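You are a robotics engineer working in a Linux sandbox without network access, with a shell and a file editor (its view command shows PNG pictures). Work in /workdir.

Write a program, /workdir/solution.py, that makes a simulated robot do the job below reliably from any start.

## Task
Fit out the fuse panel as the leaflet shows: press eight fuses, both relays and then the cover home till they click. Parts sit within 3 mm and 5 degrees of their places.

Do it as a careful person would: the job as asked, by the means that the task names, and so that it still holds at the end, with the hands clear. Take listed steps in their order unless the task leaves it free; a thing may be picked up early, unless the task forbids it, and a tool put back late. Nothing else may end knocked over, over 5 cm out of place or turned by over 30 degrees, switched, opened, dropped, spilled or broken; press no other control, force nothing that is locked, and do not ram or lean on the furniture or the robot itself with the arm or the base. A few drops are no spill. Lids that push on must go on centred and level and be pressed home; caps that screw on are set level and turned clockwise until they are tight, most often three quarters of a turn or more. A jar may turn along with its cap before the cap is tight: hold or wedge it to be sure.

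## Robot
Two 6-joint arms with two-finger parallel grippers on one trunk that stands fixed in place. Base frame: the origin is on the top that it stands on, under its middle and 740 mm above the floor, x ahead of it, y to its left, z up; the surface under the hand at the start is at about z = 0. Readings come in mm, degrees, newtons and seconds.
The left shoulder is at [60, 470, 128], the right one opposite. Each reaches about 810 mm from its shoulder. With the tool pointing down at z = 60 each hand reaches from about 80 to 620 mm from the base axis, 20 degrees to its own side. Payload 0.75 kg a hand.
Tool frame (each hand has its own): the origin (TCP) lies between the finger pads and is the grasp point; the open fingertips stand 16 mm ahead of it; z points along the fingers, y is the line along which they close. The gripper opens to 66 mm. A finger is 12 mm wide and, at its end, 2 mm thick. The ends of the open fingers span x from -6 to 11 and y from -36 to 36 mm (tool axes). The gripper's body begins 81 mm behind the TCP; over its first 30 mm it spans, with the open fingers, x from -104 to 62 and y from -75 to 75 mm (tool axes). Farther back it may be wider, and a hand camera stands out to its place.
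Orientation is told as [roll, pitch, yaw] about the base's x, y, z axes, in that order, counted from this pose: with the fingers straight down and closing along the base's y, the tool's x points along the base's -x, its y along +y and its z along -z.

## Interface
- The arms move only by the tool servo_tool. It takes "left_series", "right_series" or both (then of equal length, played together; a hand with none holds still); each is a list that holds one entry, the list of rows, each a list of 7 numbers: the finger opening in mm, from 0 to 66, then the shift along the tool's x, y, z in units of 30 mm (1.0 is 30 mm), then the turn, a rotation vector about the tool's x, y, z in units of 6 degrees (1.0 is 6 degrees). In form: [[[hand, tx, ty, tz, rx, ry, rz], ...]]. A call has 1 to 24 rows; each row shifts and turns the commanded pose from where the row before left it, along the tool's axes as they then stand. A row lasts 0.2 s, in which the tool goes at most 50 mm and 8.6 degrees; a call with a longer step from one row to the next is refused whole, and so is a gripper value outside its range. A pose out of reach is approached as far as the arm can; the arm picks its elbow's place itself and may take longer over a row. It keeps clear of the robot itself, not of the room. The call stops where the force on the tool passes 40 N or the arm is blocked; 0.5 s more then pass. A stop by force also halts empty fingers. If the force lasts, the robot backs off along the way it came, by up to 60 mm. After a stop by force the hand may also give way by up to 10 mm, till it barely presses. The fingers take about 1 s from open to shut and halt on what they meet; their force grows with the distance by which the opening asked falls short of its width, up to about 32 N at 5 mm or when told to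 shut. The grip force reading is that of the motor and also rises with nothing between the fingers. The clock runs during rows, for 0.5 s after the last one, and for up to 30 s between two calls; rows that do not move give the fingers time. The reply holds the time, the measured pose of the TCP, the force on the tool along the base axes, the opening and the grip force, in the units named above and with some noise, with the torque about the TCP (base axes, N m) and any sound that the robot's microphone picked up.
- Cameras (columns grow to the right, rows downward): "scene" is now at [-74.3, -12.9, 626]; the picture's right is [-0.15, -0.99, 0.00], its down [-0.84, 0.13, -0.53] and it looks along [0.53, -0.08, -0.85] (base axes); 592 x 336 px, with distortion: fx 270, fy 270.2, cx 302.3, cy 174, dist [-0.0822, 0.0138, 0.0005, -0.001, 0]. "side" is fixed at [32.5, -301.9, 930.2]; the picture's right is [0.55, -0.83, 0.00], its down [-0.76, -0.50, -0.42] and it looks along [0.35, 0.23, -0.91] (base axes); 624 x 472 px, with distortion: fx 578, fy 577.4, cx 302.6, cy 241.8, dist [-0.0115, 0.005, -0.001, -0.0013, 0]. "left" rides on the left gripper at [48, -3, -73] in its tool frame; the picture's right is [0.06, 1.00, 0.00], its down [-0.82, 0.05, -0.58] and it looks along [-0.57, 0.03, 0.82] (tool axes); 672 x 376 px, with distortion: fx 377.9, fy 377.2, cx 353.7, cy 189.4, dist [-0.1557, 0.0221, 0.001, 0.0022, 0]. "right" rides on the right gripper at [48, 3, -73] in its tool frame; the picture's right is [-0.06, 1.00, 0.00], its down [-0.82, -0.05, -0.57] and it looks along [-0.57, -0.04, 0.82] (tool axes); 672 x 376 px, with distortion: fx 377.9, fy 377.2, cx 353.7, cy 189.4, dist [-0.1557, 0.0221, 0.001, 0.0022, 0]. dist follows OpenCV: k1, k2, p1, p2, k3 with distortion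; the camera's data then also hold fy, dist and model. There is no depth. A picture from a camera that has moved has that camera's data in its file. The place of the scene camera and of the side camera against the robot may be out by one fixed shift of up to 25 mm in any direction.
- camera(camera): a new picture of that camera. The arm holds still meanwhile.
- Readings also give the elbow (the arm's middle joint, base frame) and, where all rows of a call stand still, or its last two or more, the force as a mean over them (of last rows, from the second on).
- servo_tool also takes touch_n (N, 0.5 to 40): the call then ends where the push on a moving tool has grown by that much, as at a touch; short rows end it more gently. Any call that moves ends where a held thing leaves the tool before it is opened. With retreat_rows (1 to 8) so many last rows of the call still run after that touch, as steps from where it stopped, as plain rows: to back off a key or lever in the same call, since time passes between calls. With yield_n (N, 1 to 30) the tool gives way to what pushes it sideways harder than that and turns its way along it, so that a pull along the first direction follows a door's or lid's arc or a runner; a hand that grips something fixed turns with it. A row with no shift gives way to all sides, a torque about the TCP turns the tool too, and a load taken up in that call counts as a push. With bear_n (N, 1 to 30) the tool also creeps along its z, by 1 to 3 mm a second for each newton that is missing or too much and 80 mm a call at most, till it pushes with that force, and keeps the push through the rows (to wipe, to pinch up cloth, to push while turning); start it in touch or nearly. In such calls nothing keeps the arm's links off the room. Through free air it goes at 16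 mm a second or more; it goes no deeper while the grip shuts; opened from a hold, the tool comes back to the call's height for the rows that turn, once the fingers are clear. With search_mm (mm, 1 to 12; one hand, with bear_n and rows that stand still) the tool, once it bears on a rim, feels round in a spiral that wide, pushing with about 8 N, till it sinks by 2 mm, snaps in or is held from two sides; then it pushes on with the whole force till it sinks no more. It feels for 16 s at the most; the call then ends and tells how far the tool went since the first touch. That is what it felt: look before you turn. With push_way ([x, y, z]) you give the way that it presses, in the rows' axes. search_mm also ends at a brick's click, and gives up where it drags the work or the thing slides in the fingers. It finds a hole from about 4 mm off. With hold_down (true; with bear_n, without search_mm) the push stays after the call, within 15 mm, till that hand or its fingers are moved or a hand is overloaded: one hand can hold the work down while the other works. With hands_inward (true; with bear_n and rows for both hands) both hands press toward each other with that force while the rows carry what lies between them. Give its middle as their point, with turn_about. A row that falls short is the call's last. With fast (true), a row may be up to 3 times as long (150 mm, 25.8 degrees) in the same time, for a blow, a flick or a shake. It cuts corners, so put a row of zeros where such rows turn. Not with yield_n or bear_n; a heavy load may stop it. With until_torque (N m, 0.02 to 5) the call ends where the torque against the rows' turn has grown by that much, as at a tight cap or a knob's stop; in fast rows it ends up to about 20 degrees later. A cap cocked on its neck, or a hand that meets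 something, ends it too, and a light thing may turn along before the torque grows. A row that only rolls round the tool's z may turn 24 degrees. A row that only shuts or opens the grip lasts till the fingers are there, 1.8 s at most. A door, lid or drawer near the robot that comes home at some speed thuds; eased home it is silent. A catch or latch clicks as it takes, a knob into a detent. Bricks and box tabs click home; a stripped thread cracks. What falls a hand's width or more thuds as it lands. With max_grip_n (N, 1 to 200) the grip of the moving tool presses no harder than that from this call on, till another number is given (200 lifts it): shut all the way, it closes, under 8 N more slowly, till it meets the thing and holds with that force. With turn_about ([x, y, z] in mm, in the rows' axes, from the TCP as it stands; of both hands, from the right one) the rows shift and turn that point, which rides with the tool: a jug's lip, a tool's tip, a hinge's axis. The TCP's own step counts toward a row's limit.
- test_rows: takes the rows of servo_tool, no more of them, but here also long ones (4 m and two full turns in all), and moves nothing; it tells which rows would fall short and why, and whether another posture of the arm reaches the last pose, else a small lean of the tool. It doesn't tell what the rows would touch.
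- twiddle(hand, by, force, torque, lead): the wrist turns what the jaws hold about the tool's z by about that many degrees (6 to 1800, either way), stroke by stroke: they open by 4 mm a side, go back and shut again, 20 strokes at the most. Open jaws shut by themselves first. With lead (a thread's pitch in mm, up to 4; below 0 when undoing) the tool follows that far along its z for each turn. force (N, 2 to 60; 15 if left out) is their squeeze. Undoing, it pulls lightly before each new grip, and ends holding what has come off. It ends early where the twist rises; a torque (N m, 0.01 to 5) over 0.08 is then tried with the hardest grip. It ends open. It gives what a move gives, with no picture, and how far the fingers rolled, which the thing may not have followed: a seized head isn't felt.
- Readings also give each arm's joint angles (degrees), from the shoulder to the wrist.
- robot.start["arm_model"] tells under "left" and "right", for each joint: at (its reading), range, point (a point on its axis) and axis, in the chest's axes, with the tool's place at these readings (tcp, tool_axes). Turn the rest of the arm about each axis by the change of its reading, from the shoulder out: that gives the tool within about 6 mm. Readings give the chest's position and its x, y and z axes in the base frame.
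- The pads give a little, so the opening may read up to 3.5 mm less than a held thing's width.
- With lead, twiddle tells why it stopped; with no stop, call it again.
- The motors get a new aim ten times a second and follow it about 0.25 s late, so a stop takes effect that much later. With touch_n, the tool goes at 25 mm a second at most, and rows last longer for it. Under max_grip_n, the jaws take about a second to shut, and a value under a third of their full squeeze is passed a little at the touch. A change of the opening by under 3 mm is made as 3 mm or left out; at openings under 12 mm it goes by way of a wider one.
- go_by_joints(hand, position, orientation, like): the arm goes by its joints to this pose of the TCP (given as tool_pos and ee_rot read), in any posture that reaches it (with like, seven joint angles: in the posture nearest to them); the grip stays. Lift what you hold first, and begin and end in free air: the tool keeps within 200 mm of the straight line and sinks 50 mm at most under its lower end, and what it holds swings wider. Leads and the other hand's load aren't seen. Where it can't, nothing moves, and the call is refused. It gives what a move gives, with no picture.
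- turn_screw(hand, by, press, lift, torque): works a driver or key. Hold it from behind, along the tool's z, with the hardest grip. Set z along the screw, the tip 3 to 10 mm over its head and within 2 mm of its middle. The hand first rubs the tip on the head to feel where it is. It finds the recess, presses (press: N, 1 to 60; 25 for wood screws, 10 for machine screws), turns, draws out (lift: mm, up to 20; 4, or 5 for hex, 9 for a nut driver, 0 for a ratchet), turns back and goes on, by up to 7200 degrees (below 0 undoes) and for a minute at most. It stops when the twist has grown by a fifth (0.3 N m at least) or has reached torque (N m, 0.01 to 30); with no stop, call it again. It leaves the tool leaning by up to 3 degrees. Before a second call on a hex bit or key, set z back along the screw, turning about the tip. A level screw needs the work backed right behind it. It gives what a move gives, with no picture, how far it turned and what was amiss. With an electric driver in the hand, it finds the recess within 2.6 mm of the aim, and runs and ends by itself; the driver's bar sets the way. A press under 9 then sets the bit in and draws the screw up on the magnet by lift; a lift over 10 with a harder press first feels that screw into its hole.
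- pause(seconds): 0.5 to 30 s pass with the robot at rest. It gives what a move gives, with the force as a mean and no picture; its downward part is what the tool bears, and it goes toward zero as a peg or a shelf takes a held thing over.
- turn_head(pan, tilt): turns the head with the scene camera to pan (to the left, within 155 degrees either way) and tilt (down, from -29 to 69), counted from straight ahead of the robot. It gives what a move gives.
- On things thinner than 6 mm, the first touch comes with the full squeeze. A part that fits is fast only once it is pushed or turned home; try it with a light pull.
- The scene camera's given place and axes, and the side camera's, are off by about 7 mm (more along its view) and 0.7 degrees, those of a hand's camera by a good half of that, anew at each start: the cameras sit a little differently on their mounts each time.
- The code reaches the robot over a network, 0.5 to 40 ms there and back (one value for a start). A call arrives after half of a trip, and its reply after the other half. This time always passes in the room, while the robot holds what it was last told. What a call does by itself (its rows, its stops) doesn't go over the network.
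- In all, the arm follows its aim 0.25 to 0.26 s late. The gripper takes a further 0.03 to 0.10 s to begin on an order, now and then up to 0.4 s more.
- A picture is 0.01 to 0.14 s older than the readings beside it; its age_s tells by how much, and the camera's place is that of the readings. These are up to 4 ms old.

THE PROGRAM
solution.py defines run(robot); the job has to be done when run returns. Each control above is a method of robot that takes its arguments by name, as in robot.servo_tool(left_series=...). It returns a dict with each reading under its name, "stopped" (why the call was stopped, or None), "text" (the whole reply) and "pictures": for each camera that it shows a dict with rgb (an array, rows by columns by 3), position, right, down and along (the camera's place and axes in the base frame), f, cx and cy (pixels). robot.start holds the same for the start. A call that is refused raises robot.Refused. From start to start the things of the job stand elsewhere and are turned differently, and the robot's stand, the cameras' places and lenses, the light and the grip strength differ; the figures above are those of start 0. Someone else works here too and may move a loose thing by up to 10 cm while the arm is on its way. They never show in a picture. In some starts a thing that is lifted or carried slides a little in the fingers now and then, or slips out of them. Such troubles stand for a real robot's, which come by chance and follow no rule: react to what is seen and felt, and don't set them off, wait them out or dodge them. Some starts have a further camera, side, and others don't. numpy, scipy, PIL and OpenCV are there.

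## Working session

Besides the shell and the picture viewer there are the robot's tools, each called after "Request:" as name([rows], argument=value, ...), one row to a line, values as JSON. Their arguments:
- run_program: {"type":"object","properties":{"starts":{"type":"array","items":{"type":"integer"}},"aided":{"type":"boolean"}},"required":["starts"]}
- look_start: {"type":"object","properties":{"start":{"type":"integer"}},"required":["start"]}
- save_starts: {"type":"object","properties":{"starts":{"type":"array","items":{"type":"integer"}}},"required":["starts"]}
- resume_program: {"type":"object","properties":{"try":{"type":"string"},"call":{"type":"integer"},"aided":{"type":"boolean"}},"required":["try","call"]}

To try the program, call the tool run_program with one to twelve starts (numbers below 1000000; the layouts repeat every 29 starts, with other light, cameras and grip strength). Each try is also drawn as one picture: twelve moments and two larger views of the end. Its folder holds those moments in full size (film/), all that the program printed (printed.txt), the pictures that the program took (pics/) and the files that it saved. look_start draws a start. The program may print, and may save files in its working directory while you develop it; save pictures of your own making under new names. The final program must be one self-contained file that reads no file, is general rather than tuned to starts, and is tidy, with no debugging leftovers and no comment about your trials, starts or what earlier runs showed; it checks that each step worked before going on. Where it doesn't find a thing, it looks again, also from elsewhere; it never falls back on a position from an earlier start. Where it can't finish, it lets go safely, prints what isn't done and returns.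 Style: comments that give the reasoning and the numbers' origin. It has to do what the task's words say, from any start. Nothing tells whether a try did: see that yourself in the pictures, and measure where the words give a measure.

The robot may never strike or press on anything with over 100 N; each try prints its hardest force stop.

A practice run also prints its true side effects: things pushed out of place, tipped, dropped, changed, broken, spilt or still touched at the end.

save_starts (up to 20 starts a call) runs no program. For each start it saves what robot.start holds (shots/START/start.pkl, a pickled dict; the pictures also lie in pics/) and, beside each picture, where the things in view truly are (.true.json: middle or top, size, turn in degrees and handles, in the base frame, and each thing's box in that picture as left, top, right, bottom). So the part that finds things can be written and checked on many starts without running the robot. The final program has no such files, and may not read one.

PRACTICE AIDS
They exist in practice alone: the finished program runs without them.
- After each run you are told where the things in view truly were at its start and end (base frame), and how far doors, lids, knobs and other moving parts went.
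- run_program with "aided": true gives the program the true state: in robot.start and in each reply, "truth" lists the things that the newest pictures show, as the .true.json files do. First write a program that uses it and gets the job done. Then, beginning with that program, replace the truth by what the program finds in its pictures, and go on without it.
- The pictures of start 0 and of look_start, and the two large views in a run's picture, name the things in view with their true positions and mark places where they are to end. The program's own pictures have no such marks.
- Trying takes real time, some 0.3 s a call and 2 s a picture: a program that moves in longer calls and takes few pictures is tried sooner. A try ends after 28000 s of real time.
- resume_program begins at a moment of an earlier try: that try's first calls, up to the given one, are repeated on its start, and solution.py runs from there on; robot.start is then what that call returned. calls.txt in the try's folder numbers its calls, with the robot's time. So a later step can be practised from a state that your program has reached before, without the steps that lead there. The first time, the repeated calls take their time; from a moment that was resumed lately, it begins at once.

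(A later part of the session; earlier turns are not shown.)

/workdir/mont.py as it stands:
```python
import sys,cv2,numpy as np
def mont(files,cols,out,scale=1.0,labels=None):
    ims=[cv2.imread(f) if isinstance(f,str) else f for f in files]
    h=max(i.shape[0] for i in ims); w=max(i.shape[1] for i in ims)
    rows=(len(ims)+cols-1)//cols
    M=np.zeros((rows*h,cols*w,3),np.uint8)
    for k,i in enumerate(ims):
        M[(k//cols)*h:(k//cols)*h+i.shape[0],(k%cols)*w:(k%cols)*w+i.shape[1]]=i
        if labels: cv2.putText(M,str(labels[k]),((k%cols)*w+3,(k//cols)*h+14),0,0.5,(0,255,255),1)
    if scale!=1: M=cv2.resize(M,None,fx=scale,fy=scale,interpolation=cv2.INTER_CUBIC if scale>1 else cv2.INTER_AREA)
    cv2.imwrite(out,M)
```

```bash
cd /workdir && cat src/o_handle.py src/q_job.py src/x_log.py
```

```text
# ---------------------------------------------------------------- handling a part

# How far a part may be from where it is expected: shifts and turns along the room's or the hand's axes.
LYING = vec(4, 4, 1.0, 0.5 * DEG, 0.5 * DEG, 5 * DEG)
PINCHED = vec(2, 0.7, 2, 1.5 * DEG, 0.3 * DEG, 1.5 * DEG)
SWUNG = vec(2, 0.7, 2, 1.5 * DEG, 5 * DEG, 1.5 * DEG)


def refit(part, view, axes, doubt, reaches=(16, 12, 6, 3, 2)):
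    """Correct a part's pose by its outline, with `doubt` along some axes; false if it does not fit."""
    frame = pose(axes, part.middle)
    local = inv(frame) @ part.pose
    sight = part.middle - view.pose[:3, 3]
    layers = [body_layer(part.name, view)]
    if part.shape is RELAY and sight @ part.pose[:3, 0] > 0.7 * norm(sight):
        layers.append(head_layer(part.name, view))
    layers = [(*layer, [apply(local, solid) for solid in solids]) for *layer, solids in layers]
    fits = []
    for way in (0 * X, X, -X, Y, -Y):  # edges are found from 4 mm off, and it may be farther than that
        fits.append(fit_outline(layers, frame, doubt, reaches, nudged(frame, np.r_[1.3 * way * doubt[:3], 0, 0, 0])))
        if np.mean(fits[-1][1]) > 0.75:
            break
    found, shares = max(fits, key=lambda fit: sum(fit[1]))
    dbg('  refit', TAG[0], np.round(shares, 2), difference(frame, found) / np.repeat((1, DEG), 3)); note(part=found @ local, name=part.name)  #D
    if max(shares) < 0.38:  # glare on a face can take half of the outline away
        return False
    part.pose = found @ local
    return True


def come_down_on(arm, room, part, grip, gap, height):
    """Look once more from `height` over the part, then sink the open fingers round it."""
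    travel(arm, room, shifted(part.pose @ grip, Z * height), gap)
    level = part.pose[2, 3]
    if not refit(part, arm.look(), np.eye(3), LYING):
        raise room.lose(part, part.middle, "the part is no longer there")
    part.pose[2, 3] = level
    arm.sink(part.pose @ grip)
    dbg('  sunk', arm.hand[:3, 3] - (part.pose @ grip)[:3, 3], arm.force)  #D
    if arm.hand[2, 3] > (part.pose @ grip)[2, 3] + 3:
        raise room.lose(part, part.middle, "the fingers landed on something")


def grasp(arm, thing, p, points):
    arm.rest(1, 0)
    dbg('  gap', arm.gap)  #D
    if arm.gap < 1.5:
        raise arm.room.lose(thing, p[:3, 3], "the fingers shut on nothing")
    arm.held, arm.in_hand = thing, inv(arm.hand) @ p
    arm.load = apply(arm.in_hand, points)


def let_go(arm, gap, rise):
    arm.held, arm.load = None, np.zeros((0, 3))
    arm.rest(1, gap)
    arm.shift(Z * rise)


def look_again(arms, arm, room, part, point):
    """Measure how a part has come to lie, beginning with the view from where the hand is."""
    part.pose = shifted(part.pose, point - part.middle)
    found = examine(arms, room, part.name, point, room.top_under(point), arm.look())
    if found is None:
        raise room.lose(part, point, "the part is not where it was left")
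    part.pose = found.pose


def lay_down(arms, arm, room, put, gap):
    part = arm.held
    travel(arm, room, shifted(put, Z * 12))
    arm.sink(put, 1.5)
    point = apply(arm.hand, arm.load.mean(0)) * vec(1, 1, 0) + Z * part.shape.half[2]
    let_go(arm, gap, 65)
    look_again(arms, arm, room, part, point)


def drag(arms, room, part, arm, hand, shift):
    """The pads grip better than the table does, so a part follows the tips that press on it."""
    park_others(arms, arm, room)
    TAG[0] = 'drag'  #D
    come_down_on(arm, room, part, inv(part.pose) @ shifted(hand, -Z), 0, 45)
    goal = arm.hand[:3, 3] + shift
    for _ in range(3):  # friction holds the soft arm back
        arm.shift((goal - arm.hand[:3, 3]) * vec(0.8, 0.8, 0), pace=4)
        dbg('  drag', arm.hand[:3, 3] - hand[:3, 3], arm.force)  #D
    moved = (arm.hand[:3, 3] - goal + shift) * vec(1, 1, 0)
    arm.shift(Z * 70)
    arm.rest(1, OPEN)
    look_again(arms, arm, room, part, part.middle + moved)


def fetch(arms, room, part, arm, hand, gap, put):
    """Pinch a part as it lies, and lay it where it can be taken properly."""
    park_others(arms, arm, room)
    TAG[0] = 'pick'  #D
    come_down_on(arm, room, part, inv(part.pose) @ hand, gap, 45)
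    grasp(arm, part, part.pose, corners_of(part.shape.whole))
    TAG[0] = 'put'  #D
    lay_down(arms, arm, room, put, gap)


def take(arm, room, part, grip):
    """Take a lying part by the sides of its head, and measure how it sits in the fingers."""
    TAG[0] = 'take'  #D
    come_down_on(arm, room, part, grip, part.shape.take_gap, 22)
    lying = inv(arm.hand) @ part.pose
    grasp(arm, part, part.pose, corners_of(part.shape.whole))
    if abs(arm.gap - 2 * part.shape.half[1] + 1) > 2:
        raise Setback("the part lies askew in the fingers")
    # The fingers have centred the part and turned it square.
    squared = pose(grip[:3, :3].T, lying[:3, 3] * vec(1, 0, 1))
    arm.shift(Z * 50)
    TAG[0] = 'lift'  #D
    part.pose = arm.hand @ squared
    view = arm.look()
    # A swing about the closing line hardly shows from here, so it is only sought once all else fits.
    if not (refit(part, view, arm.hand[:3, :3], PINCHED, (12, 8, 4, 2)) and refit(part, view, arm.hand[:3, :3], SWUNG, (4, 3, 2))):
        raise Setback("the part does not sit in the fingers as it should")
    arm.in_hand = inv(arm.hand) @ part.pose
    dbg('  grip', grip[:3, 3], inv(arm.in_hand)[:3, 3])  #D


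def sight_head(name, view, p, reach):
    """How much of a standing part's head shows near that pose, and how far off across its thickness."""
    found, (share,) = fit_outline([head_layer(name, view)], p, vec(0.1, reach, 2, DEG, DEG, DEG), (10, 6, 3, 2))
    dbg('  head', round(share, 2), difference(p, found)[1:3]); note(part=found, name=name)  #D
    return share, difference(p, found)[2]


def shows_seated(name, view, seat):
    """Whether a part stands in that seat. One that has toppled there shares under 0.6 of the outline."""
    share, off = sight_head(name, view, shifted(seat, Z), 1.5)
    return share > 0.7 and abs(off) < 1.5


def check_grip(arm, view):
    """Allow for a small slide of the upright part in the fingers; after a large one it is taken anew."""
    share, off = sight_head(arm.held.name, view, view.pose @ arm.tips @ arm.in_hand, 0.75)
    if share < 0.45 or abs(off) > 0.9:
        raise Setback("the part has slid in the fingers")
    # It swings about the middle of the pads, some 15 mm over its head. Less than 0.2 mm is mostly noise.
    swing = rot(-Y * off ** 3 / (off ** 2 + 0.2 ** 2) / 15)
    arm.in_hand = arm.in_hand @ pose(swing, swing @ X * 15 - X * 15)


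def fix_by_words(arm):
    """Take a picture over the panel and let its words put the last touch to the arm's model."""
    view = arm.look()
    before = view.pose
    agree = fit_camera(view, (1.5, 0.4 * DEG), (False, False))
    if agree < 2:
        view.pose = before
        agree = fit_camera(view, (4, 0.5 * DEG), (True, True, False, False))
    dbg('  fix', agree, difference(before @ arm.tips, view.pose @ arm.tips) / np.repeat((1, DEG), 3)); note(fitted=view.pose)  #D
    if agree < 2:
        view.pose = before
    arm.trim = view.pose @ inv(before) @ arm.trim
    return view


def press(arm, point, most, ledge=np.inf):
    """Push straight down at a point, 3 N harder each time, till something clicks; then ease off.

    A hand that stalls over the height `ledge` is not pushed on: the part would topple.
    """
    start, spring, clicks, heights = arm.aim, arm.yielding(-Z, point), arm.clicks, [arm.hand[2, 3]] * 2
    for force in range(3, most + 1, 3):
        arm.play([start + spring * force])
        dbg('  press', force, arm.hand[:3, 3], arm.force, arm.gap)  #D
        heights.append(arm.hand[2, 3])
        stalled = arm.force[2] > 15 and heights[-1] > max(ledge, heights[-3] - 0.6) and force > 3
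        if arm.clicks > clicks or stalled or norm(arm.force) > 33:  # the robot stops by itself at 40 N
            break
    arm.play([start])
    return arm.clicks > clicks


def seat_held(arm, seat, entry, point, most, ledge=np.inf):
    """Steer what is held down into its seat, which it enters `entry` higher, and press.

    Returns whether it clicked, and where it was as against the seat when it first met something.
    """
    clicks, goal, lag, met = arm.clicks, seat @ inv(arm.in_hand), 0.0, None
    for _ in range(12):
        height = arm.hand[2, 3] - goal[2, 3] - 2
        arm.steer(shifted(goal, Z * height))
        off = (arm.hand @ arm.in_hand)[:3, 3] - seat[:3, 3]
        lag = max(lag + off[2] - height, 0) * (off[2] < entry)  # higher up only the joints' friction holds it back
        met = off if met is None or lag < 1 else met
        dbg('  down', round(height, 1), off[:2], round(off[2], 1), arm.force)  #D
        if lag > 4.5 or off[2] < 1 or arm.force[2] > 15 or arm.clicks > clicks:
            break
    return arm.clicks > clicks or press(arm, point, most, goal[2, 3] + ledge), met


def likeliest_slot(misses):
    """Where to aim next, from the places at which the pins have landed beside their slot.

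    The slot catches them from 1.3 mm off. They are least sure along x, as the part may swing that way.
    """
    places = grid((-3, 3), (-3, 3), 0.25, 0)
    odds = np.exp(-0.5 * norm(places / vec(0.9, 0.5, 1)) ** 2)
    for miss in misses:
        odds *= 1.03 - np.exp(-(norm(places - miss * vec(1, 1, 0)) / 1.3) ** 4)
    return places.reshape(-1, 3)[cv2.GaussianBlur(odds, (0, 0), 3).argmax()]


def insert(arm, room, part, seat):
    """Stand the held part in its socket and press it till it clicks; then let go."""
    entry = PLATE_TOP + part.shape.whole[0, 1] - part.shape.seated  # this high over its seat the pins meet the plate
    TAG[0] = 'ins'  #D
    # Over the far row the fingers hide most of the words, so the first look is from between the rows.
    lookout = shifted(seat @ inv(arm.in_hand), vec(min(-seat[0, 3], 0), 0, entry + 14))
    travel(arm, room, shifted(lookout, Z * 8))
    arm.sink(lookout, 1.5)
    fix_by_words(arm)
    misses, measured = [], arm.in_hand
    while len(misses) < 4:
        aimed = shifted(seat, likeliest_slot(misses))
        arm.sink(shifted(aimed @ inv(arm.in_hand), Z * (entry + 4)))
        arm.in_hand = measured
        check_grip(arm, fix_by_words(arm))
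        # Pins that are in their slots have sunk to 4.6 mm over the seat by 15 N.
        clicked, met = seat_held(arm, aimed, entry, seat[:3, 3], 24, ledge=4.8)
        proud = (arm.hand @ arm.in_hand)[2, 3] - seat[2, 3]
        if clicked or (proud < 4 and shows_seated(part.name, fix_by_words(arm), seat)):
            let_go(arm, opening(2 * part.shape.half[1], 3), 45)
            arm.trim, part.pose, part.home = np.eye(4), seat, clicked
            TAG[0] = 'up'; shows_seated(part.name, fix_by_words(arm), seat); arm.trim = np.eye(4)  #D
            if clicked:
                return
            raise room.lose(part, part.middle, "the part stands in its socket but has not clicked")
        misses.append(met + aimed[:3, 3] - seat[:3, 3])
        dbg('  MISSED', proud, misses[-1], likeliest_slot(misses)); arm.look()  #D
        arm.shift(Z * 25)
    raise Setback("the pins do not find their slots")


def stands_in(arms, room, name, seat):
    """Whether a part of that name shows upright in that socket."""
    view = close_look(arms, room, seat[:3, 3], 175)
    if view is None:
        return False
    fit_camera(view, (4, DEG), (True, True, False, False))
    return shows_seated(name, view, seat)


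def poke(arms, room, part):
    """Press a part that stands in its socket home with the shut fingertips."""
    top = part.pose[:3, 3]
    TAG[0] = 'poke'  #D
    for lean, yaw, arm in product(vec(0, 12, 24) * DEG, vec(90, -90) * DEG, arms):
        hand = pose(pointing_down(yaw, lean), top + Z * (4 + TIP_HALF * np.sin(lean)))  # the tips' edge along its head
        if room.allows(arm, hand, 0, part):
            park_others(arms, arm, room)
            travel(arm, room, shifted(hand, Z * 20), 0)
            arm.sink(shifted(hand, Z * 8))
            fix_by_words(arm)
            clicks = arm.clicks
            arm.sink(shifted(hand, -Z * 3))
            part.home = arm.clicks > clicks or press(arm, top, 27)
            arm.shift(Z * 45)
            arm.trim = np.eye(4)
            break
    if not part.home:
        raise room.lose(part, top, "the part does not click")

# ---------------------------------------------------------------- the job

TRIES = 8  # for each step


class Job:
    def __init__(self, robot):
        self.robot = robot
        self.room = Room(self.find_panel())
        self.arms = [Arm(robot, side, self.room) for side in ("right", "left")]
        self.inserting = False

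    def find_panel(self):
        picture = self.robot.start["pictures"]["scene"]
        for pan, tilt in ((0, 58), (-25, 52), (25, 52), (0, 45)):
            score, panel, _ = match_panel(View(picture), (150, 550), (-350, 350), np.arange(-30, 31, 3) * DEG)
            if score > 0.6:
                return panel
            self.robot.turn_head(pan=pan, tilt=tilt)
            picture = self.robot.camera(camera="scene")["pictures"]["scene"]
        raise Setback("the panel was not found")

    def get_ready(self, arm):
        TAG[0] = 'cal'  #D
        park_others(self.arms, arm, self.room)
        calibrate(arm, self.room)

    def measure_leaflet(self):
        room, views = self.room, []
        TAG[0] = 'leaflet'  #D
        for _ in range(2):
            view = close_look(self.arms, room, apply(room.leaflet, DRAWING).mean(0) + 30 * X, 300, views)
            views += [view] if view else []
            found = view and find_leaflet(views, room.leaflet)
            dbg('leaflet', None if found is None else (found[:2, 3], yaw_of(found) / DEG))  #D
            if found is not None:
                room.leaflet = found
                break

    def find(self, name):
        """Make sure that a loose thing of that name is known: look where it was last, then everywhere."""
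        room = self.room
        TAG[0] = 'search'  #D

        def known():
            return room.cover is not None if name == "cover" else bool(room.loose(name))

        if name in room.last_seen:  # it may have been moved by 10 cm
            search(self.arms, room, room.last_seen.pop(name), 130, 260)
        for distance in (300, 240):
            if not known() or room.holder is None:
                search(self.arms, room, np.zeros(3), 900, distance)
        if not known():
            raise Setback(f"no {name} is to be seen")

    def make_safe(self):
        """After a setback: lift the hands clear, and put down what they still hold."""
        room = self.room
        TAG[0] = 'safe'  #D
        for arm in self.arms:
            arm.trim = np.eye(4)
            if arm.held is not None:
                arm.rest(1, 0)
            if arm.held is not None and arm.gap < 1.5:
                room.lose(arm.held, arm.hand[:3, 3], "dropped")
                arm.held, arm.load = None, np.zeros((0, 3))
            if arm.held is None:
                arm.rest(1, max(arm.gap + 6, arm.gap_aim))
            arm.play(raised(arm, arm.hand_at(arm.aim), min(arm.hand[2, 3] + 50, TRAVEL_HEIGHT + 30))[1:])
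            arm.resume()
            if arm.held is COVER:
                places = (place for place in cover_places(room) if room.allows(arm, place @ inv(arm.in_hand), COVER_GAP, COVER))
                set_cover_down(arm, room, first_of(places, "no room to put the cover down"))
            elif arm.held is not None:
                part, gap = arm.held, opening(arm.gap, 5)
                puts = (laid_down(part.shape, arm.hand, arm.hand @ arm.in_hand, lying) for lying in open_places(room, part))
                put = first_of((put for put in puts if room.allows(arm, put, gap, part)), "no room to put the part down")
                lay_down(self.arms, arm, room, put, gap)

    def move_one(self, parts, ways):
        """Lay one of the parts ready; failing that, carry or drag it into the open."""
        room = self.room
        goals = [(part, stagings(arm, room, part, grip)) for arm, grip in ways for part in parts]
        goals += [(part, islice(open_places(room, part), 0, None, 7)) for part in parts]
        for part, places in goals:
            plan = plan_fetch(nearest_first(self.arms, part.middle), room, part, list(islice(places, 60)))
            if plan:
                dbg('fetch', part.name, part.middle, plan[0].side, 'gap', round(plan[2], 1), 'lean', round(np.arcsin(plan[1][2, 0]) / DEG), '->', plan[3][:3, 3])  #D
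                return fetch(self.arms, room, part, *plan)
        for part in parts:
            plan = plan_drag(nearest_first(self.arms, part.middle), room, part)
            if plan:
                dbg('DRAG', part.name, part.middle, plan[0].side, plan[1][:3, 2], plan[2])  #D
                return drag(self.arms, room, part, *plan)
        raise Setback("no way to pick the part up")

    def bring(self, name, ways):
        """Fetch a part of that name till one lies ready for one of the ways to take it: (part, arm, grip)."""
        room = self.room
        for _ in range(5):
            parts = room.loose(name)
            for part in parts:
                for arm, grip in ways:
                    if lies_ready(arm, room, part, grip):
                        return part, arm, grip
            self.move_one(parts, ways)
        raise Setback("the part does not come to lie as it should")

    def fill(self, name, x, y):
        room, seat = self.room, seat_of(shape_of(name), x, y)
        # A part that was lost while it went in may have stayed standing in the socket.
        lost_there, self.inserting = self.inserting and name in room.last_seen, False
        if lost_there and stands_in(self.arms, room, name, seat):
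            del room.last_seen[name]
            room.parts.append(Part(name, seat))
            poke(self.arms, room, room.parts[-1])
            dbg('RESULT poked', name, x, y)  #D
            return
        self.find(name)
        part, arm, grip = self.bring(name, fittings(self.arms, shape_of(name), seat))
        dbg('take', name, part.middle, arm.side, round(np.arcsin(-grip[2, 0]) / DEG))  #D
        park_others(self.arms, arm, room)
        take(arm, room, part, grip)
        self.inserting = True
        insert(arm, room, part, seat)
        self.inserting = False
        dbg('RESULT', name, x, y)  #D

    def close(self):
        room, arms = self.room, self.arms[::-1]
        self.find("cover")
        plan = plan_cover(arms, room, room.cover, COVER_SEATS)
        if plan is None:  # no one grip serves both here and on the panel: go by way of another place
            places = (place for place in cover_places(room) if plan_cover(arms, room, place, COVER_SEATS))
            plans = (plan_cover(arms, room, room.cover, [place]) for place in places)
            arm, grip, place = first_of(filter(None, plans), "no way to pick the cover up")
            take_cover(arms, arm, room, grip)
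            set_cover_down(arm, room, place)
            plan = plan_cover(arms, room, room.cover, COVER_SEATS)
        arm, grip, seat = plan
        dbg('cover', arm.side, round(np.arcsin(grip[2, 0]) / DEG))  #D
        take_cover(arms, arm, room, grip)
        fit_on(arm, room, seat)
        dbg('RESULT cover'); arm.look()  #D

    def withdraw(self):
        for arm in self.arms:
            park(arm, self.room)

    def persist(self, step, *args):
        """Try a step till it has worked, making the arms safe after each setback. Returns whether it has."""
        for attempt in range(TRIES):
            try:
                if attempt:
                    self.make_safe()
                step(*args)
                return True
            except (Setback, self.robot.Refused) as setback:
                print("Setback:", setback)
                dbg('SETBACK', setback)  #D
        return False


def first_of(options, why):
    for option in options:
        return option
    raise Setback(why)


def run(robot):
    try:
        job = Job(robot)
    except Setback as setback:
        print("Nothing is done:", setback)
        return
    steps = [(f"getting the {arm.side} arm ready", job.get_ready, arm) for arm in reversed(job.arms)]
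    steps.append(("measuring the leaflet", job.measure_leaflet))
    steps += [(f"{name} at {x:.0f}, {y:.0f} mm from the panel's middle", job.fill, name, x, y) for name, x, y in SOCKETS]
    steps.append(("the cover", job.close))
    while steps and job.persist(*steps[0][1:]):
        steps.pop(0)
    if steps:
        job.persist(job.make_safe)
        print("Not done:", "; ".join(step[0] for step in steps))
    job.persist(job.withdraw)

import pickle,time,builtins
LOG=[]; TAG=['']; OUT=open('out.txt','w',buffering=1); NOW=[0]
np.set_printoptions(precision=2,suppress=True,linewidth=200)
def dbg(*a): builtins.print('%.0f'%NOW[0],*a,file=OUT)
_read,_look,_learn,_tips=Arm.read,Arm.look,Arm.learn,Arm.find_tips
def rd(R,r):
    _read(R,r); NOW[0]=r['time_s']
    if r.get('heard'): dbg('heard',r['heard'])
    if r.get('stopped'): dbg('STOPPED',r['stopped'][:80])
    if hasattr(R,'trim'): LOG.append(dict(kind='mv',side=R.side,tag=TAG[0],q=R.q,aim=R.aim,hand=R.hand,aimed=R.hand_at(R.aim),F=R.force,gap=R.gap,t=r['time_s']))
def lk(R):
    v=_look(R); d={k:x for k,x in v.__dict__.items() if k in('focal','middle','dist','given','pose')}
    d['grey']=R.grey; d['rgb']=cv2.imencode('.png',v.rgb.astype(np.uint8))[1]; d['clear']=cv2.imencode('.png',v.clear.astype(np.uint8))[1]
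    LOG.append(dict(kind='pic',side=R.side,tag=TAG[0],view=d,q=R.q,hand=R.hand,tips=R.tips,gap=R.gap,t=NOW[0])); return v
def ln(R,v):
    d=difference(R.hand,v.pose@R.tips); _learn(R,v)
    [l for l in LOG if l['kind']=='pic'][-1]['fitted']=v.pose
def tp(R,v):
    ok=_tips(R,v); dbg('tips',ok,(R.mount@R.tips)[:3,3],'res',np.abs([difference(R.hand_at(q),s)/np.repeat((1,DEG),3) for q,s in R.sightings]).max(0),R.model[6:12]/DEG); return ok
Arm.read,Arm.look,Arm.learn,Arm.find_tips=rd,lk,ln,tp
def note(**k): [l for l in LOG if l['kind']=='pic'][-1].update(k)
_run=run
def run(robot):
    try: _run(robot)
    except Exception:
        import traceback; dbg(traceback.format_exc()); raise
    finally: pickle.dump(LOG,open('log.pkl','wb')); dbg('END cpu',round(time.process_time()))
```

```bash
cd /workdir && cp -r src bak/src_019 && ls; ls tries 2>/dev/null | tail -30; cat dev.py show.py bad.py
```

```text
__pycache__
ba2.py
ba7.py
bad.py
bak
build.sh
dev.py
dg.py
e1.py
e2.py
ed.py
fitdims.py
kin.py
lint.py
mkins.py
mkw.py
mont.py
old
pics
runs
seqs.py
shots
show.py
solution.py
src
start0
t.py
t2.py
t_loc.py
t_plan.py
t_sur.py
truth.py
v
vis0.py
words.py
import glob,pickle,time,json,sys
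for _f in sorted(glob.glob('/workdir/src/[a-v]_*.py')): exec(compile(open(_f).read(),_f,'exec'))
from mont import mont
np.set_printoptions(precision=2,suppress=True,linewidth=200)
def start(i): return pickle.load(open(f'/workdir/shots/{i}/start.pkl','rb'))
def bgr(v,g=1.0): return (255*(np.clip(v.rgb[...,::-1],0,255)/255)**g).astype(np.uint8).copy()
def load(run):
    log=pickle.load(open(sorted(glob.glob(f'/workdir/runs/{run}*/log.pkl'),key=len)[0],'rb'))
    for l in log:
        if 'view' in l:
            v=View.__new__(View); v.__dict__.update(l['view']); v.rgb,v.clear=[(cv2.imdecode(a,-1) if a.ndim==1 or a.shape[1]==1 else a).astype(np.float32) for a in (v.rgb,v.clear)]; l['v']=v; v.tone=v.rgb/np.float32(v.__dict__.get('grey',128))
    return log
def crop(v,x,y,w,h,s,g=0.7):
    return cv2.resize(bgr(v,g)[y:y+h,x:x+w],None,fx=s,fy=s,interpolation=cv2.INTER_CUBIC)
import itertools
def draw_box(im,v,P,lo,hi,col,x,y,s,cam=None):
    C=np.array(list(itertools.product(*zip(lo,hi))),float)
    for a,b in itertools.combinations(range(8),2):
        if bin(a^b).count('1')==1:
            uv=(v.project(apply(P,np.linspace(C[a],C[b],8)),cam)-(x,y)+0.5)*s-0.5
            cv2.polylines(im,[(uv*16).astype(np.int32)],False,col,1,cv2.LINE_AA,4)
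def draw_pts(im,uv,col,x,y,s,r=2):
    for p in np.reshape(uv,(-1,2)): cv2.circle(im,tuple((((p-(x,y)+0.5)*s-0.5)*16).astype(int).tolist()),int(r*16),col,-1,cv2.LINE_AA,4)
def draw_mask(im,v,x,y,s):
    for c in cv2.findContours((v.clear<0.5).astype(np.uint8),cv2.RETR_LIST,cv2.CHAIN_APPROX_NONE)[0]:
        cv2.polylines(im,[((c[:,0]-(x,y)+0.5)*s).astype(np.int32)],True,(255,0,255),1)
RUNS=[r.split('/')[-1] for r in sorted(glob.glob('/workdir/runs/01[45]_*'))]
KINDS=('green','orange','blue','red','yellow','brown','relay')
def truth_of(log):
    T=[l for l in log if l['kind']=='truth'][0]; toW=inv(flat_pose(355,T['py'],0)); room=Room(inv(toW)); parts=[]; found={}
    for t in T['things']:
        c=apply(toW,t['centre']); n=t['name'].split()[0]
        if n in KINDS: parts.append((n,c,t))
        if t['name']=='fuse holder': room.holder=flat_pose(*c[:2],(t['yaw']+90)*DEG)
        if n=='clear': room.cover=flat_pose(*c[:2],t['yaw']*DEG)
        if n=='leaflet' and abs(c[1])<200: room.leaflet=flat_pose(*c[:2],(t['yaw']+90)*DEG)@pose(place=(-96.5,0,0))
    return room,parts
VERB=[0]
dbg=lambda *a:VERB[0] and print('   ',*a)
TAG=['']
def note(**k): pass
def crops():
    D=pickle.load(open('/tmp/ins.pkl','rb'))
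    for d in D:
        v=View.__new__(View); v.__dict__.update(d['view']); v.rgb=v.rgb.astype(np.float32); v.clear=v.clear.astype(np.float32); v.tone=v.rgb/np.float32(v.grey); d['v']=v
    return D
from dev import *
# show.py run t0 t1 [zoom] : pictures between two times, with the fitted part drawn in
run,t0,t1=sys.argv[1],float(sys.argv[2]),float(sys.argv[3]); z=float(sys.argv[4]) if len(sys.argv)>4 else 0; tags=sys.argv[5:]
ims=[]
for l in load(run):
    if l['kind']=='pic' and t0<=l['t']<=t1 and (not tags or l['tag'] in tags):
        v=l['v']; v.pose=l.get('fitted',v.pose); x,y,w,h,s=0,0,672,376,0.66
        if z:
            c=v.project(apply(l['part'],(6,0,0))) if 'part' in l else vec(336,150); w=h=int(330/z); x,y=np.clip(c-w/2,0,(672-w,376-h)).astype(int); s=z
        im=crop(v,x,y,w,h,s,0.7)
        if 'part' in l: draw_box(im,v,l['part'],*shape_of(l['name']).body.T,(0,255,255),x,y,s)
        if 'cover' in l: draw_box(im,v,l['cover'],*np.array(COVER).T,(0,255,255),x,y,s); draw_box(im,v,l['cover'],*np.array(COVER_HANDLE).T,(0,255,255),x,y,s)
        if l['tag'] in('ins','poke','fit') and not z: draw_mask(im,v,x,y,s); draw_pts(im,v.project(np.c_[WORDS[:,:2],np.full(20,40)]),(0,0,255),x,y,s,1.5)
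        cv2.putText(im,'%s %.0f %s'%(l['tag'],l['t'],l['side'][0]),(3,12),0,.45,(0,255,0)); ims.append(im)
mont(ims[:16 if z else 12],4 if z else 3,'v/a.png')
import sys,subprocess
# only the lines of dg.py that are unusual
import re
out=subprocess.run(['python3','dg.py']+sys.argv[1:],capture_output=True,text=True).stdout
for l in out.splitlines():
    p=re.findall(r' p(\d+)/(\d+)N',l)
    if l.endswith(' OK') and 'MISSED' not in l and 'HEARD' not in l and all(int(a)<=12 for a,b in p): continue
    if ' drag ' in l: continue
    print(l.replace('the part ','').replace('SETBACK','SB')[:230])
```

```bash
cd /workdir && ls runs | tail -14; ls runs/019_start1; grep -n -A60 "cover " runs/019_start1/out.txt | tail -120 | cut -c1-160
```

```text
018_start28
018_start8
019_start1
019_start15
019_start16
019_start17
019_start19
019_start21
019_start22
019_start25
019_start4
019_start5
019_start6
019_start9
calls.txt
film
film.png
log.pkl
out.txt
pics
printed.txt
solution.py
39-315   refit lift [0.9] [ 0.02  0.01 -0.05 -0.21  0.05 -0.1 ]
40-315   grip [4.34 0.   2.28] [4.48 0.16 2.71]
41-323   fix 6 [-0.26 -0.05  0.47  0.11 -0.16  0.01]
42-325   fix 4 [ 0.31  0.63 -0.2  -0.39 -0.03  0.37]
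43-325   head 1.0 [-0.02  0.04]
44-326   down 11.3 [1.21 0.6 ] 13.5 [-0.9 -0.6  2.7]
45-327   down 11.5 [0.29 0.62] 11.5 [0.4 1.5 3.8]
46-328   down 9.5 [-0.14  0.12] 9.8 [1.  2.7 3.3]
47-328   down 7.8 [-0.15  0.83] 7.8 [0.5 2.7 3.8]
48-329   down 5.8 [-0.27 -0.02] 6.1 [-1.1  1.2  5.2]
49-330   down 4.1 [-0.27  0.28] 5.7 [-2.8 -0.5  6.2]
50-331   down 3.6 [-0.07  0.65] 4.7 [-2.8  0.7  7.9]
51-331   down 2.7 [0.24 0.65] 4.6 [-2.8  1.  10.4]
52-332   press 3 [ 27.97 -26.56  49.44] [-4.1  0.2 14.5] 18.0
53-333   press 6 [ 28.38 -26.95  46.62] [-1.3  0.6 14.3] 18.0
54-334 heard snap
55-334   press 9 [ 28.25 -27.7   44.78] [ 2.2  3.8 12.3] 18.0
56-337   fix 4 [ 0.51  0.66 -0.37 -0.35  0.03  0.32]
57-337   head 0.99 [ 0.54 -0.29]
58-337 RESULT green 30.0 -27
59-337 fetch orange [  86.45 -107.09    2.46] right gap 31.1 lean -15 -> [-170.    -70.      2.99]
60-344   refit pick [0.8] [ 0.85 -0.22 -0.12  0.15 -0.03  1.23]
61-347   sunk [-0.31 -0.36 -0.5 ] [-6.6 -4.2  1.5]
62-348   gap 18.0
63-366   examine orange 1 True [-170.01  -69.3     2.46] [0. 0. 1.] 0.65 -0.0
64-372   examine orange 2 True [-169.56  -70.97    2.46] [0. 0. 1.] 0.76 0.06
65-372 take orange [-169.56  -70.97    2.46] right 45
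66-381   refit take [0.98] [-0.12 -0.7  -1.02 -0.32  0.25  0.38]
--
355:979 cover left 24
356:994   cover fit [0.88 0.94] [-0.68 -0.79 -3.12 -0.13  0.36 -0.21]
357:997   cover fit [0.93 0.05] [ 0.94 -0.59  2.1  -0.62  0.02  0.09]
358-1001   sunk [-0.57  0.11 -0.29] [ 0.4 -1.3  2.7]
359-1002   gap 11.2
360:1003   cover held [0.89 0.54] [-0.83 -1.25  0.24 -1.38  1.19 -0.17]
361-1014   fix 4 [ 1.12 -0.59 -0.34  0.06  0.15  0.1 ]
362:1014   cover held [0.85] [-2.95 -0.03 -4.33 -0.23  0.16  0.02]
363-1014   fix 4 [-0.16 -0.23  0.29  0.   -0.01  0.12]
364:1014   cover held [0.77] [-3.16 -0.12 -4.15 -0.38  0.37  0.03]
365-1018   fix 4 [-0.05 -0.04  0.03  0.02 -0.01 -0.02]
366:1018   cover held [0.76] [-1.76 -0.04 -4.13 -0.29 -1.04 -0.04]
367-1019   down 9.5 [-0.31  1.6 ] 11.4 [-4.6  6.3 -1.1]
368-1020   down 9.4 [ 1.18 -0.94] 12.8 [-5.8 10.8 -1.5]
369-1021   down 10.8 [ 0.87 -0.28] 10.2 [  7.  -10.5   1.8]
370-1022   down 8.2 [ 0.87 -0.28] 10.3 [ 6.4 -9.2  1.8]
371-1022   down 8.3 [ 1.06 -0.51] 10.1 [ 6.9 -8.3  5. ]
372-1023   down 8.1 [ 1.28 -0.64] 10.1 [ 5.8 -4.5 11.2]
373-1024   press 3 [ 0.86  0.16 84.23] [-5.3  9.4  7.5] 11.2
374-1025   press 6 [ 0.86  0.16 84.13] [ 0.5  2.4 17.4] 11.2
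375-1025   press 9 [ 0.92  0.13 84.03] [-3.4  7.7 20.5] 11.2
376-1026   press 12 [ 0.98  0.13 83.93] [-5.3 10.3 24. ] 11.2
377-1027   press 15 [ 0.94  0.63 83.72] [-8.3 14.2 27.4] 11.2
378-1028   press 18 [ 1.03  0.63 83.62] [-9.6 17.1 33.1] 11.2
379-1028   MISSED 9.8482555004733
380-1031   fix 4 [ 0.19  0.22 -0.07 -0.03  0.03 -0.01]
381:1031   cover held [0.86] [-0.9   0.03 -4.14 -0.14 -1.93  0.1 ]
382-1032   fix 4 [-0.2  -0.22  0.26  0.03 -0.02  0.02]
383:1032   cover held [0.75] [-1.66 -0.06 -4.11 -0.29 -1.08  0.08]
384-1033   fix 4 [-0.11  0.13  0.07 -0.02 -0.01  0.03]
385:1033   cover held [0.76] [-2.27 -0.05 -4.03 -0.27 -0.41  0.06]
386-1034   down 12.6 [-0.46  0.68] 13.4 [  8.6 -14.4  -0.6]
387-1035   down 11.4 [ 0.04 -0.59] 11.3 [ 5.4 -8.2  0.3]
388-1036   down 9.3 [ 0.1 -0.4] 11.2 [  8.7 -12.1  -0.6]
389-1036   down 9.2 [ 0.01 -0.23] 10.7 [  8.4 -13.1  -0.9]
390-1037   down 8.7 [ 0.2 -1. ] 9.9 [ 4.9 -6.1  2.3]
391-1038   press 3 [ 0.06 -0.16 84.01] [-0.1  1.   3.7] 11.2
392-1039   press 6 [ 0.06 -0.16 83.91] [-1.9  1.6  8.6] 11.2
393-1039   press 9 [ 0.16 -0.06 83.81] [ 1.4 -0.3 16.7] 11.2
394-1040   press 12 [ 0.15 -0.03 83.7 ] [-5.5  9.2 18.2] 11.2
395-1041   press 15 [ 0.25 -0.03 83.6 ] [-3.1  7.1 24.4] 11.2
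396-1042   press 18 [ 0.31 -0.03 83.49] [-5.2  6.8 27.8] 11.2
397-1042   press 21 [ 0.37  0.04 83.4 ] [-8.8 12.9 34.4] 11.2
398-1043   MISSED 9.813705797954995
399-1046   fix 4 [ 0.38  0.07 -0.26  0.03  0.05 -0.13]
400:1046   cover held [0.85] [-0.55  0.   -4.08 -0.17 -2.31  0.12]
401-1049   fix 4 [-0.26  0.04  0.13 -0.03 -0.03  0.09]
402:1049   cover held [0.76] [-1.85 -0.08 -3.98 -0.31 -0.87  0.11]
403-1051   fix 4 [-0.   -0.07 -0.    0.01  0.    0.02]
404:1051   cover held [0.76] [-1.36 -0.02 -4.06 -0.22 -1.41  0.1 ]
405-1052   down 10.8 [0.   0.12] 12.5 [-3.4  3.8 -0.2]
406-1053   down 10.5 [-0.09  0.21] 10.9 [-2.4  4.6  1.5]
407-1053   down 8.9 [ 0.3  -1.03] 10.6 [-0.6  0.6  2.5]
408-1054   down 8.6 [ 0.3  -0.95] 10.3 [  8.2 -10.    4.8]
409-1055   down 8.3 [ 0.48 -0.96] 10.2 [ 6.5 -9.5  5.8]
410-1056   press 3 [ 0.53 -0.01 84.17] [ 5.  -7.   8.8] 11.2
411-1056   press 6 [ 0.62  0.35 83.88] [-0.5  2.7  8.9] 11.2
412-1057   press 9 [ 0.72  0.35 83.78] [ 2.4 -1.4 17.6] 11.2
413-1058   press 12 [ 0.73  0.49 83.67] [-7.2 12.  16.4] 11.2
414-1058   press 15 [ 0.73  0.49 83.67] [-2.6  6.5 24.4] 11.2
415-1059   press 18 [ 0.63  0.38 83.27] [ 0.6  2.1 33.8] 11.2
416-1060   MISSED 9.393965628463036
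417:1062 SETBACK the cover does not click
418:1076 cover right 0
419:1086   cover fit [0.89 0.84] [-6.49 -2.2  -3.2   0.17  0.7   0.33]
420:1089   cover fit [0.9  0.68] [-0.85  0.42  1.24  0.05  1.16  0.01]
421-1092   sunk [-0.44 -0.    0.27] [0.3 1.8 2.4]
422-1094   gap 11.2
423:1095   cover held [0.83 0.53] [ 0.22  0.33  0.44  0.17  0.88 -0.35]
424-1103 STOPPED stopped in row 1 (right hand): the held thing left the tool; the commanded pose 
425-1103 SETBACK stopped in row 1 (right hand): the held thing left the tool; the commanded pose is now the measured one
426-1117 search [ -0.56   0.72 128.91] 130 3
427-1164 search [0. 0. 0.] 900 12
428-1238 search [0. 0. 0.] 900 17
429:1238 SETBACK no cover is to be seen
430-1298 search [0. 0. 0.] 900 12
431-1373 search [0. 0. 0.] 900 17
432:1373 SETBACK no cover is to be seen
433-1434 search [0. 0. 0.] 900 12
434-1508 search [0. 0. 0.] 900 17
435:1508 SETBACK no cover is to be seen
436-1569 search [0. 0. 0.] 900 12
437-1644 search [0. 0. 0.] 900 17
438:1644 SETBACK no cover is to be seen
439-1705 search [0. 0. 0.] 900 12
440-1780 search [0. 0. 0.] 900 17
441:1780 SETBACK no cover is to be seen
442-1841 search [0. 0. 0.] 900 12
443-1915 search [0. 0. 0.] 900 17
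444:1915 SETBACK no cover is to be seen
445-1923 END cpu 103
```

```bash
cd /workdir && python3 show.py 019_start1 985 1100 0 cover fit; cat runs/019_start1/printed.txt | cut -c1-200 | tail -30
```

```text
Setback: the part has slid in the fingers
Setback: the cover does not click
Setback: stopped in row 1 (right hand): the held thing left the tool; the commanded pose is now the measured one
Setback: no cover is to be seen
Setback: no cover is to be seen
Setback: no cover is to be seen
Setback: no cover is to be seen
Setback: no cover is to be seen
Setback: no cover is to be seen
Not done: the cover
```

View /workdir/v/a.png

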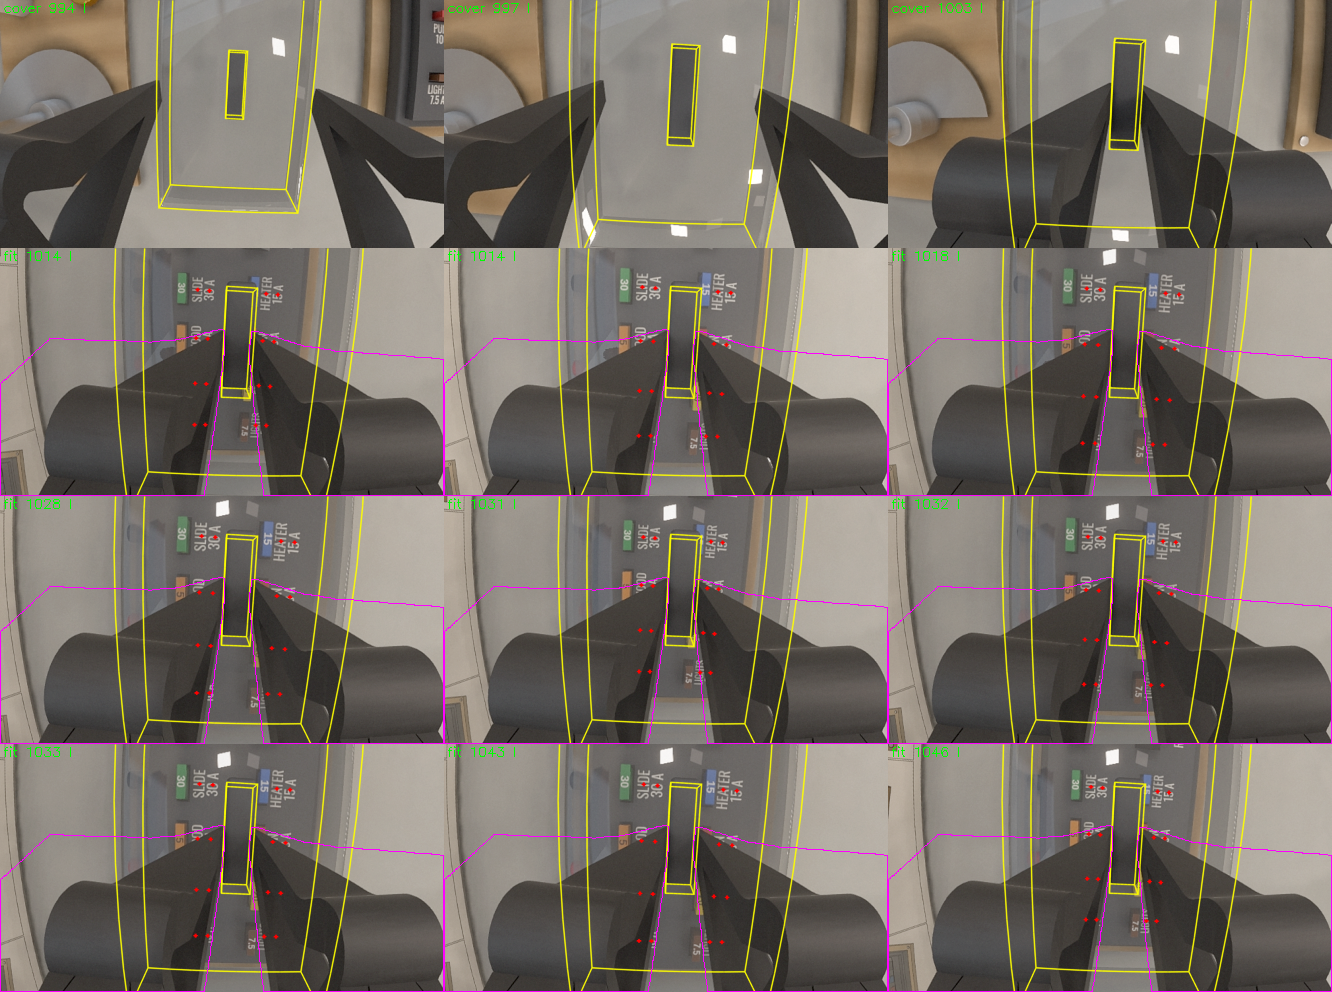

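```bash
cd /workdir && cat runs/01[789]_*/out.txt | grep SETBACK | sed 's/^[0-9]* //' | cut -c1-90 | sort | uniq -c | sort -rn; for f in runs/01[789]_*/out.txt; do grep -H -B3 -A3 "STOPPED.*left the tool" $f | cut -c6-130 | grep -v SETBACK; done | head -80
```

```text
     17 SETBACK the part has slid in the fingers
     15 SETBACK the part does not click
     11 SETBACK the part is no longer there
      9 SETBACK the part stands in its socket but has not clicked
      7 SETBACK no green is to be seen
      6 SETBACK no cover is to be seen
      4 SETBACK the part does not come to lie as it should
      3 SETBACK the pins do not find their slots
      3 SETBACK stopped in row 1 (right hand): the force on the tool passed its limit at 45 N (the
      3 SETBACK stopped in row 1 (right hand): the force on the tool passed its limit at 40 N (the
      2 SETBACK the fingers shut on nothing
      2 SETBACK the fingers landed on something
      2 SETBACK stopped in row 1 (right hand): the held thing left the tool; the commanded pose is
      2 SETBACK Setback('the part has slid in the fingers')
      1 SETBACK the cover does not click
      1 SETBACK stopped in row 7 (left hand): the held thing left the tool; the commanded pose is 
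      1 SETBACK stopped in row 20 (right hand): the held thing left the tool; the commanded pose i
      1 SETBACK stopped in row 18 (right hand): the held thing left the tool; the commanded pose i
      1 SETBACK stopped in row 15 (right hand): the held thing left the tool; the commanded pose i
      1 SETBACK stopped in row 12 (right hand): the held thing left the tool; the commanded pose i
      1 SETBACK stopped in row 11 (right hand): the held thing left the tool; the commanded pose i
      1 SETBACK stopped in row 1 (right hand): the force on the tool passed its limit at 57 N (the
      1 SETBACK stopped in row 1 (right hand): the force on the tool passed its limit at 53 N (the
      1 SETBACK stopped in row 1 (right hand): the force on the tool passed its limit at 52 N (the
      1 SETBACK stopped in row 1 (right hand): the force on the tool passed its limit at 46 N (the
      1 SETBACK stopped in row 1 (right hand): the force on the tool passed its limit at 44 N (the
      1 SETBACK stopped in row 1 (right hand): the force on the tool passed its limit at 43 N (the
      1 SETBACK stopped in row 1 (right hand): the force on the tool passed its limit at 42 N (the
      1 SETBACK Missing('the fingers shut on nothing')
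018_start16/out.txt-479   sunk [0.61 1.47 1.51] [-10.4 -11.9   0.2]
018_start16/out.txt-480   gap 17.9
018_start16/out.txt-485 heard thud
018_start16/out.txt:485 STOPPED stopped in row 12 (right hand): the held thing left the tool; the commanded pose
018_start16/out.txt-496 search [-152.06   68.31   88.58] 130 2
018_start16/out.txt-507   examine orange 1 True [-153.39   71.27    2.46] [0. 0. 1.] 0.88 0.0
018_start21/out.txt-889   sunk [-0.1   0.63 -0.55] [8.8 2.1 1.4]
018_start21/out.txt-890   gap 17.8
018_start21/out.txt-897 heard thud
018_start21/out.txt:897 STOPPED stopped in row 20 (right hand): the held thing left the tool; the commanded pose
018_start21/out.txt-910 search [109.42  -7.95 108.51] 130 3
018_start21/out.txt-913   examine yellow 1 True [115.93 -24.29   2.46] [0. 0. 1.] 0.88 0.37
018_start22/out.txt-741   refit pick [1.] [-0.3  -1.09  0.39 -0.06  0.13 -0.53]
018_start22/out.txt-750   sunk [0.06 0.39 0.9 ] [-8.5 -0.9 19.4]
018_start22/out.txt-751   gap 17.9
018_start22/out.txt:758 STOPPED stopped in row 18 (right hand): the held thing left the tool; the commanded pose
018_start22/out.txt-772 search [-171.8   -90.63   14.5 ] 130 3
018_start22/out.txt-776   examine blue 1 True [-180.75  -72.71    2.46] [0. 0. 1.] 0.86 0.13

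018_start22/out.txt-1231   head 0.7 [-0.    1.05]
018_start22/out.txt-1239 heard thud
018_start22/out.txt:1239 STOPPED stopped in row 7 (left hand): the held thing left the tool; the commanded pose i
018_start22/out.txt-1261 search [ -6.78  70.76 146.13] 130 3
018_start22/out.txt-1264   examine brown 1 True [88.87 16.24  2.46] [0. 0. 1.] 0.78 0.73
019_start1/out.txt-1092   sunk [-0.44 -0.    0.27] [0.3 1.8 2.4]
019_start1/out.txt-1094   gap 11.2
019_start1/out.txt-1095   cover held [0.83 0.53] [ 0.22  0.33  0.44  0.17  0.88 -0.35]
019_start1/out.txt:1103 STOPPED stopped in row 1 (right hand): the held thing left the tool; the commanded pose 
019_start1/out.txt-1117 search [ -0.56   0.72 128.91] 130 3
019_start1/out.txt-1164 search [0. 0. 0.] 900 12
019_start21/out.txt-388   refit lift [0.97] [ 0.4   0.01 -0.16 -0.09 -0.05  0.47]
019_start21/out.txt-388   refit lift [0.97] [ 0.06  0.03 -0.14  0.05  0.    0.  ]
019_start21/out.txt-388   grip [4.34 0.   2.28] [ 4.96 -0.03  2.58]
019_start21/out.txt:395 STOPPED stopped in row 1 (right hand): the held thing left the tool; the commanded pose 
019_start21/out.txt-403   head 0.31 [-1.56  3.87]
019_start21/out.txt-411 search [ -4.3  -27.14  72.5 ] 130 3
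019_start22/out.txt-302   sunk [-0.3   0.21 -0.1 ] [10.4  8.8  0.6]
019_start22/out.txt-303   gap 17.9
019_start22/out.txt-308 heard thud
019_start22/out.txt:308 STOPPED stopped in row 11 (right hand): the held thing left the tool; the commanded pose
019_start22/out.txt-322 search [-136.08   12.76  123.53] 130 3
019_start22/out.txt-326   examine green 1 True [-86.46   7.33   5.  ] [0.   0.28 0.96] 0.84 -0.01

019_start22/out.txt-719   refit lift [0.86] [-0.13  0.02  0.2   0.19  0.15 -0.34]
019_start22/out.txt-719   refit lift [0.85] [ 0.53 -0.1  -1.11  0.33  0.63  0.17]
019_start22/out.txt-719   grip [4.34 0.   2.28] [5.35 0.07 1.71]
019_start22/out.txt:725 STOPPED stopped in row 15 (right hand): the held thing left the tool; the commanded pose
019_start22/out.txt-733   head 0.38 [-1.88 -4.62]
019_start22/out.txt-741 search [-14.65 -32.96 106.39] 130 3
```

```bash
cd /workdir && python3 show.py 019_start1 1103 1164 0 search
```

```text
(no output)
```

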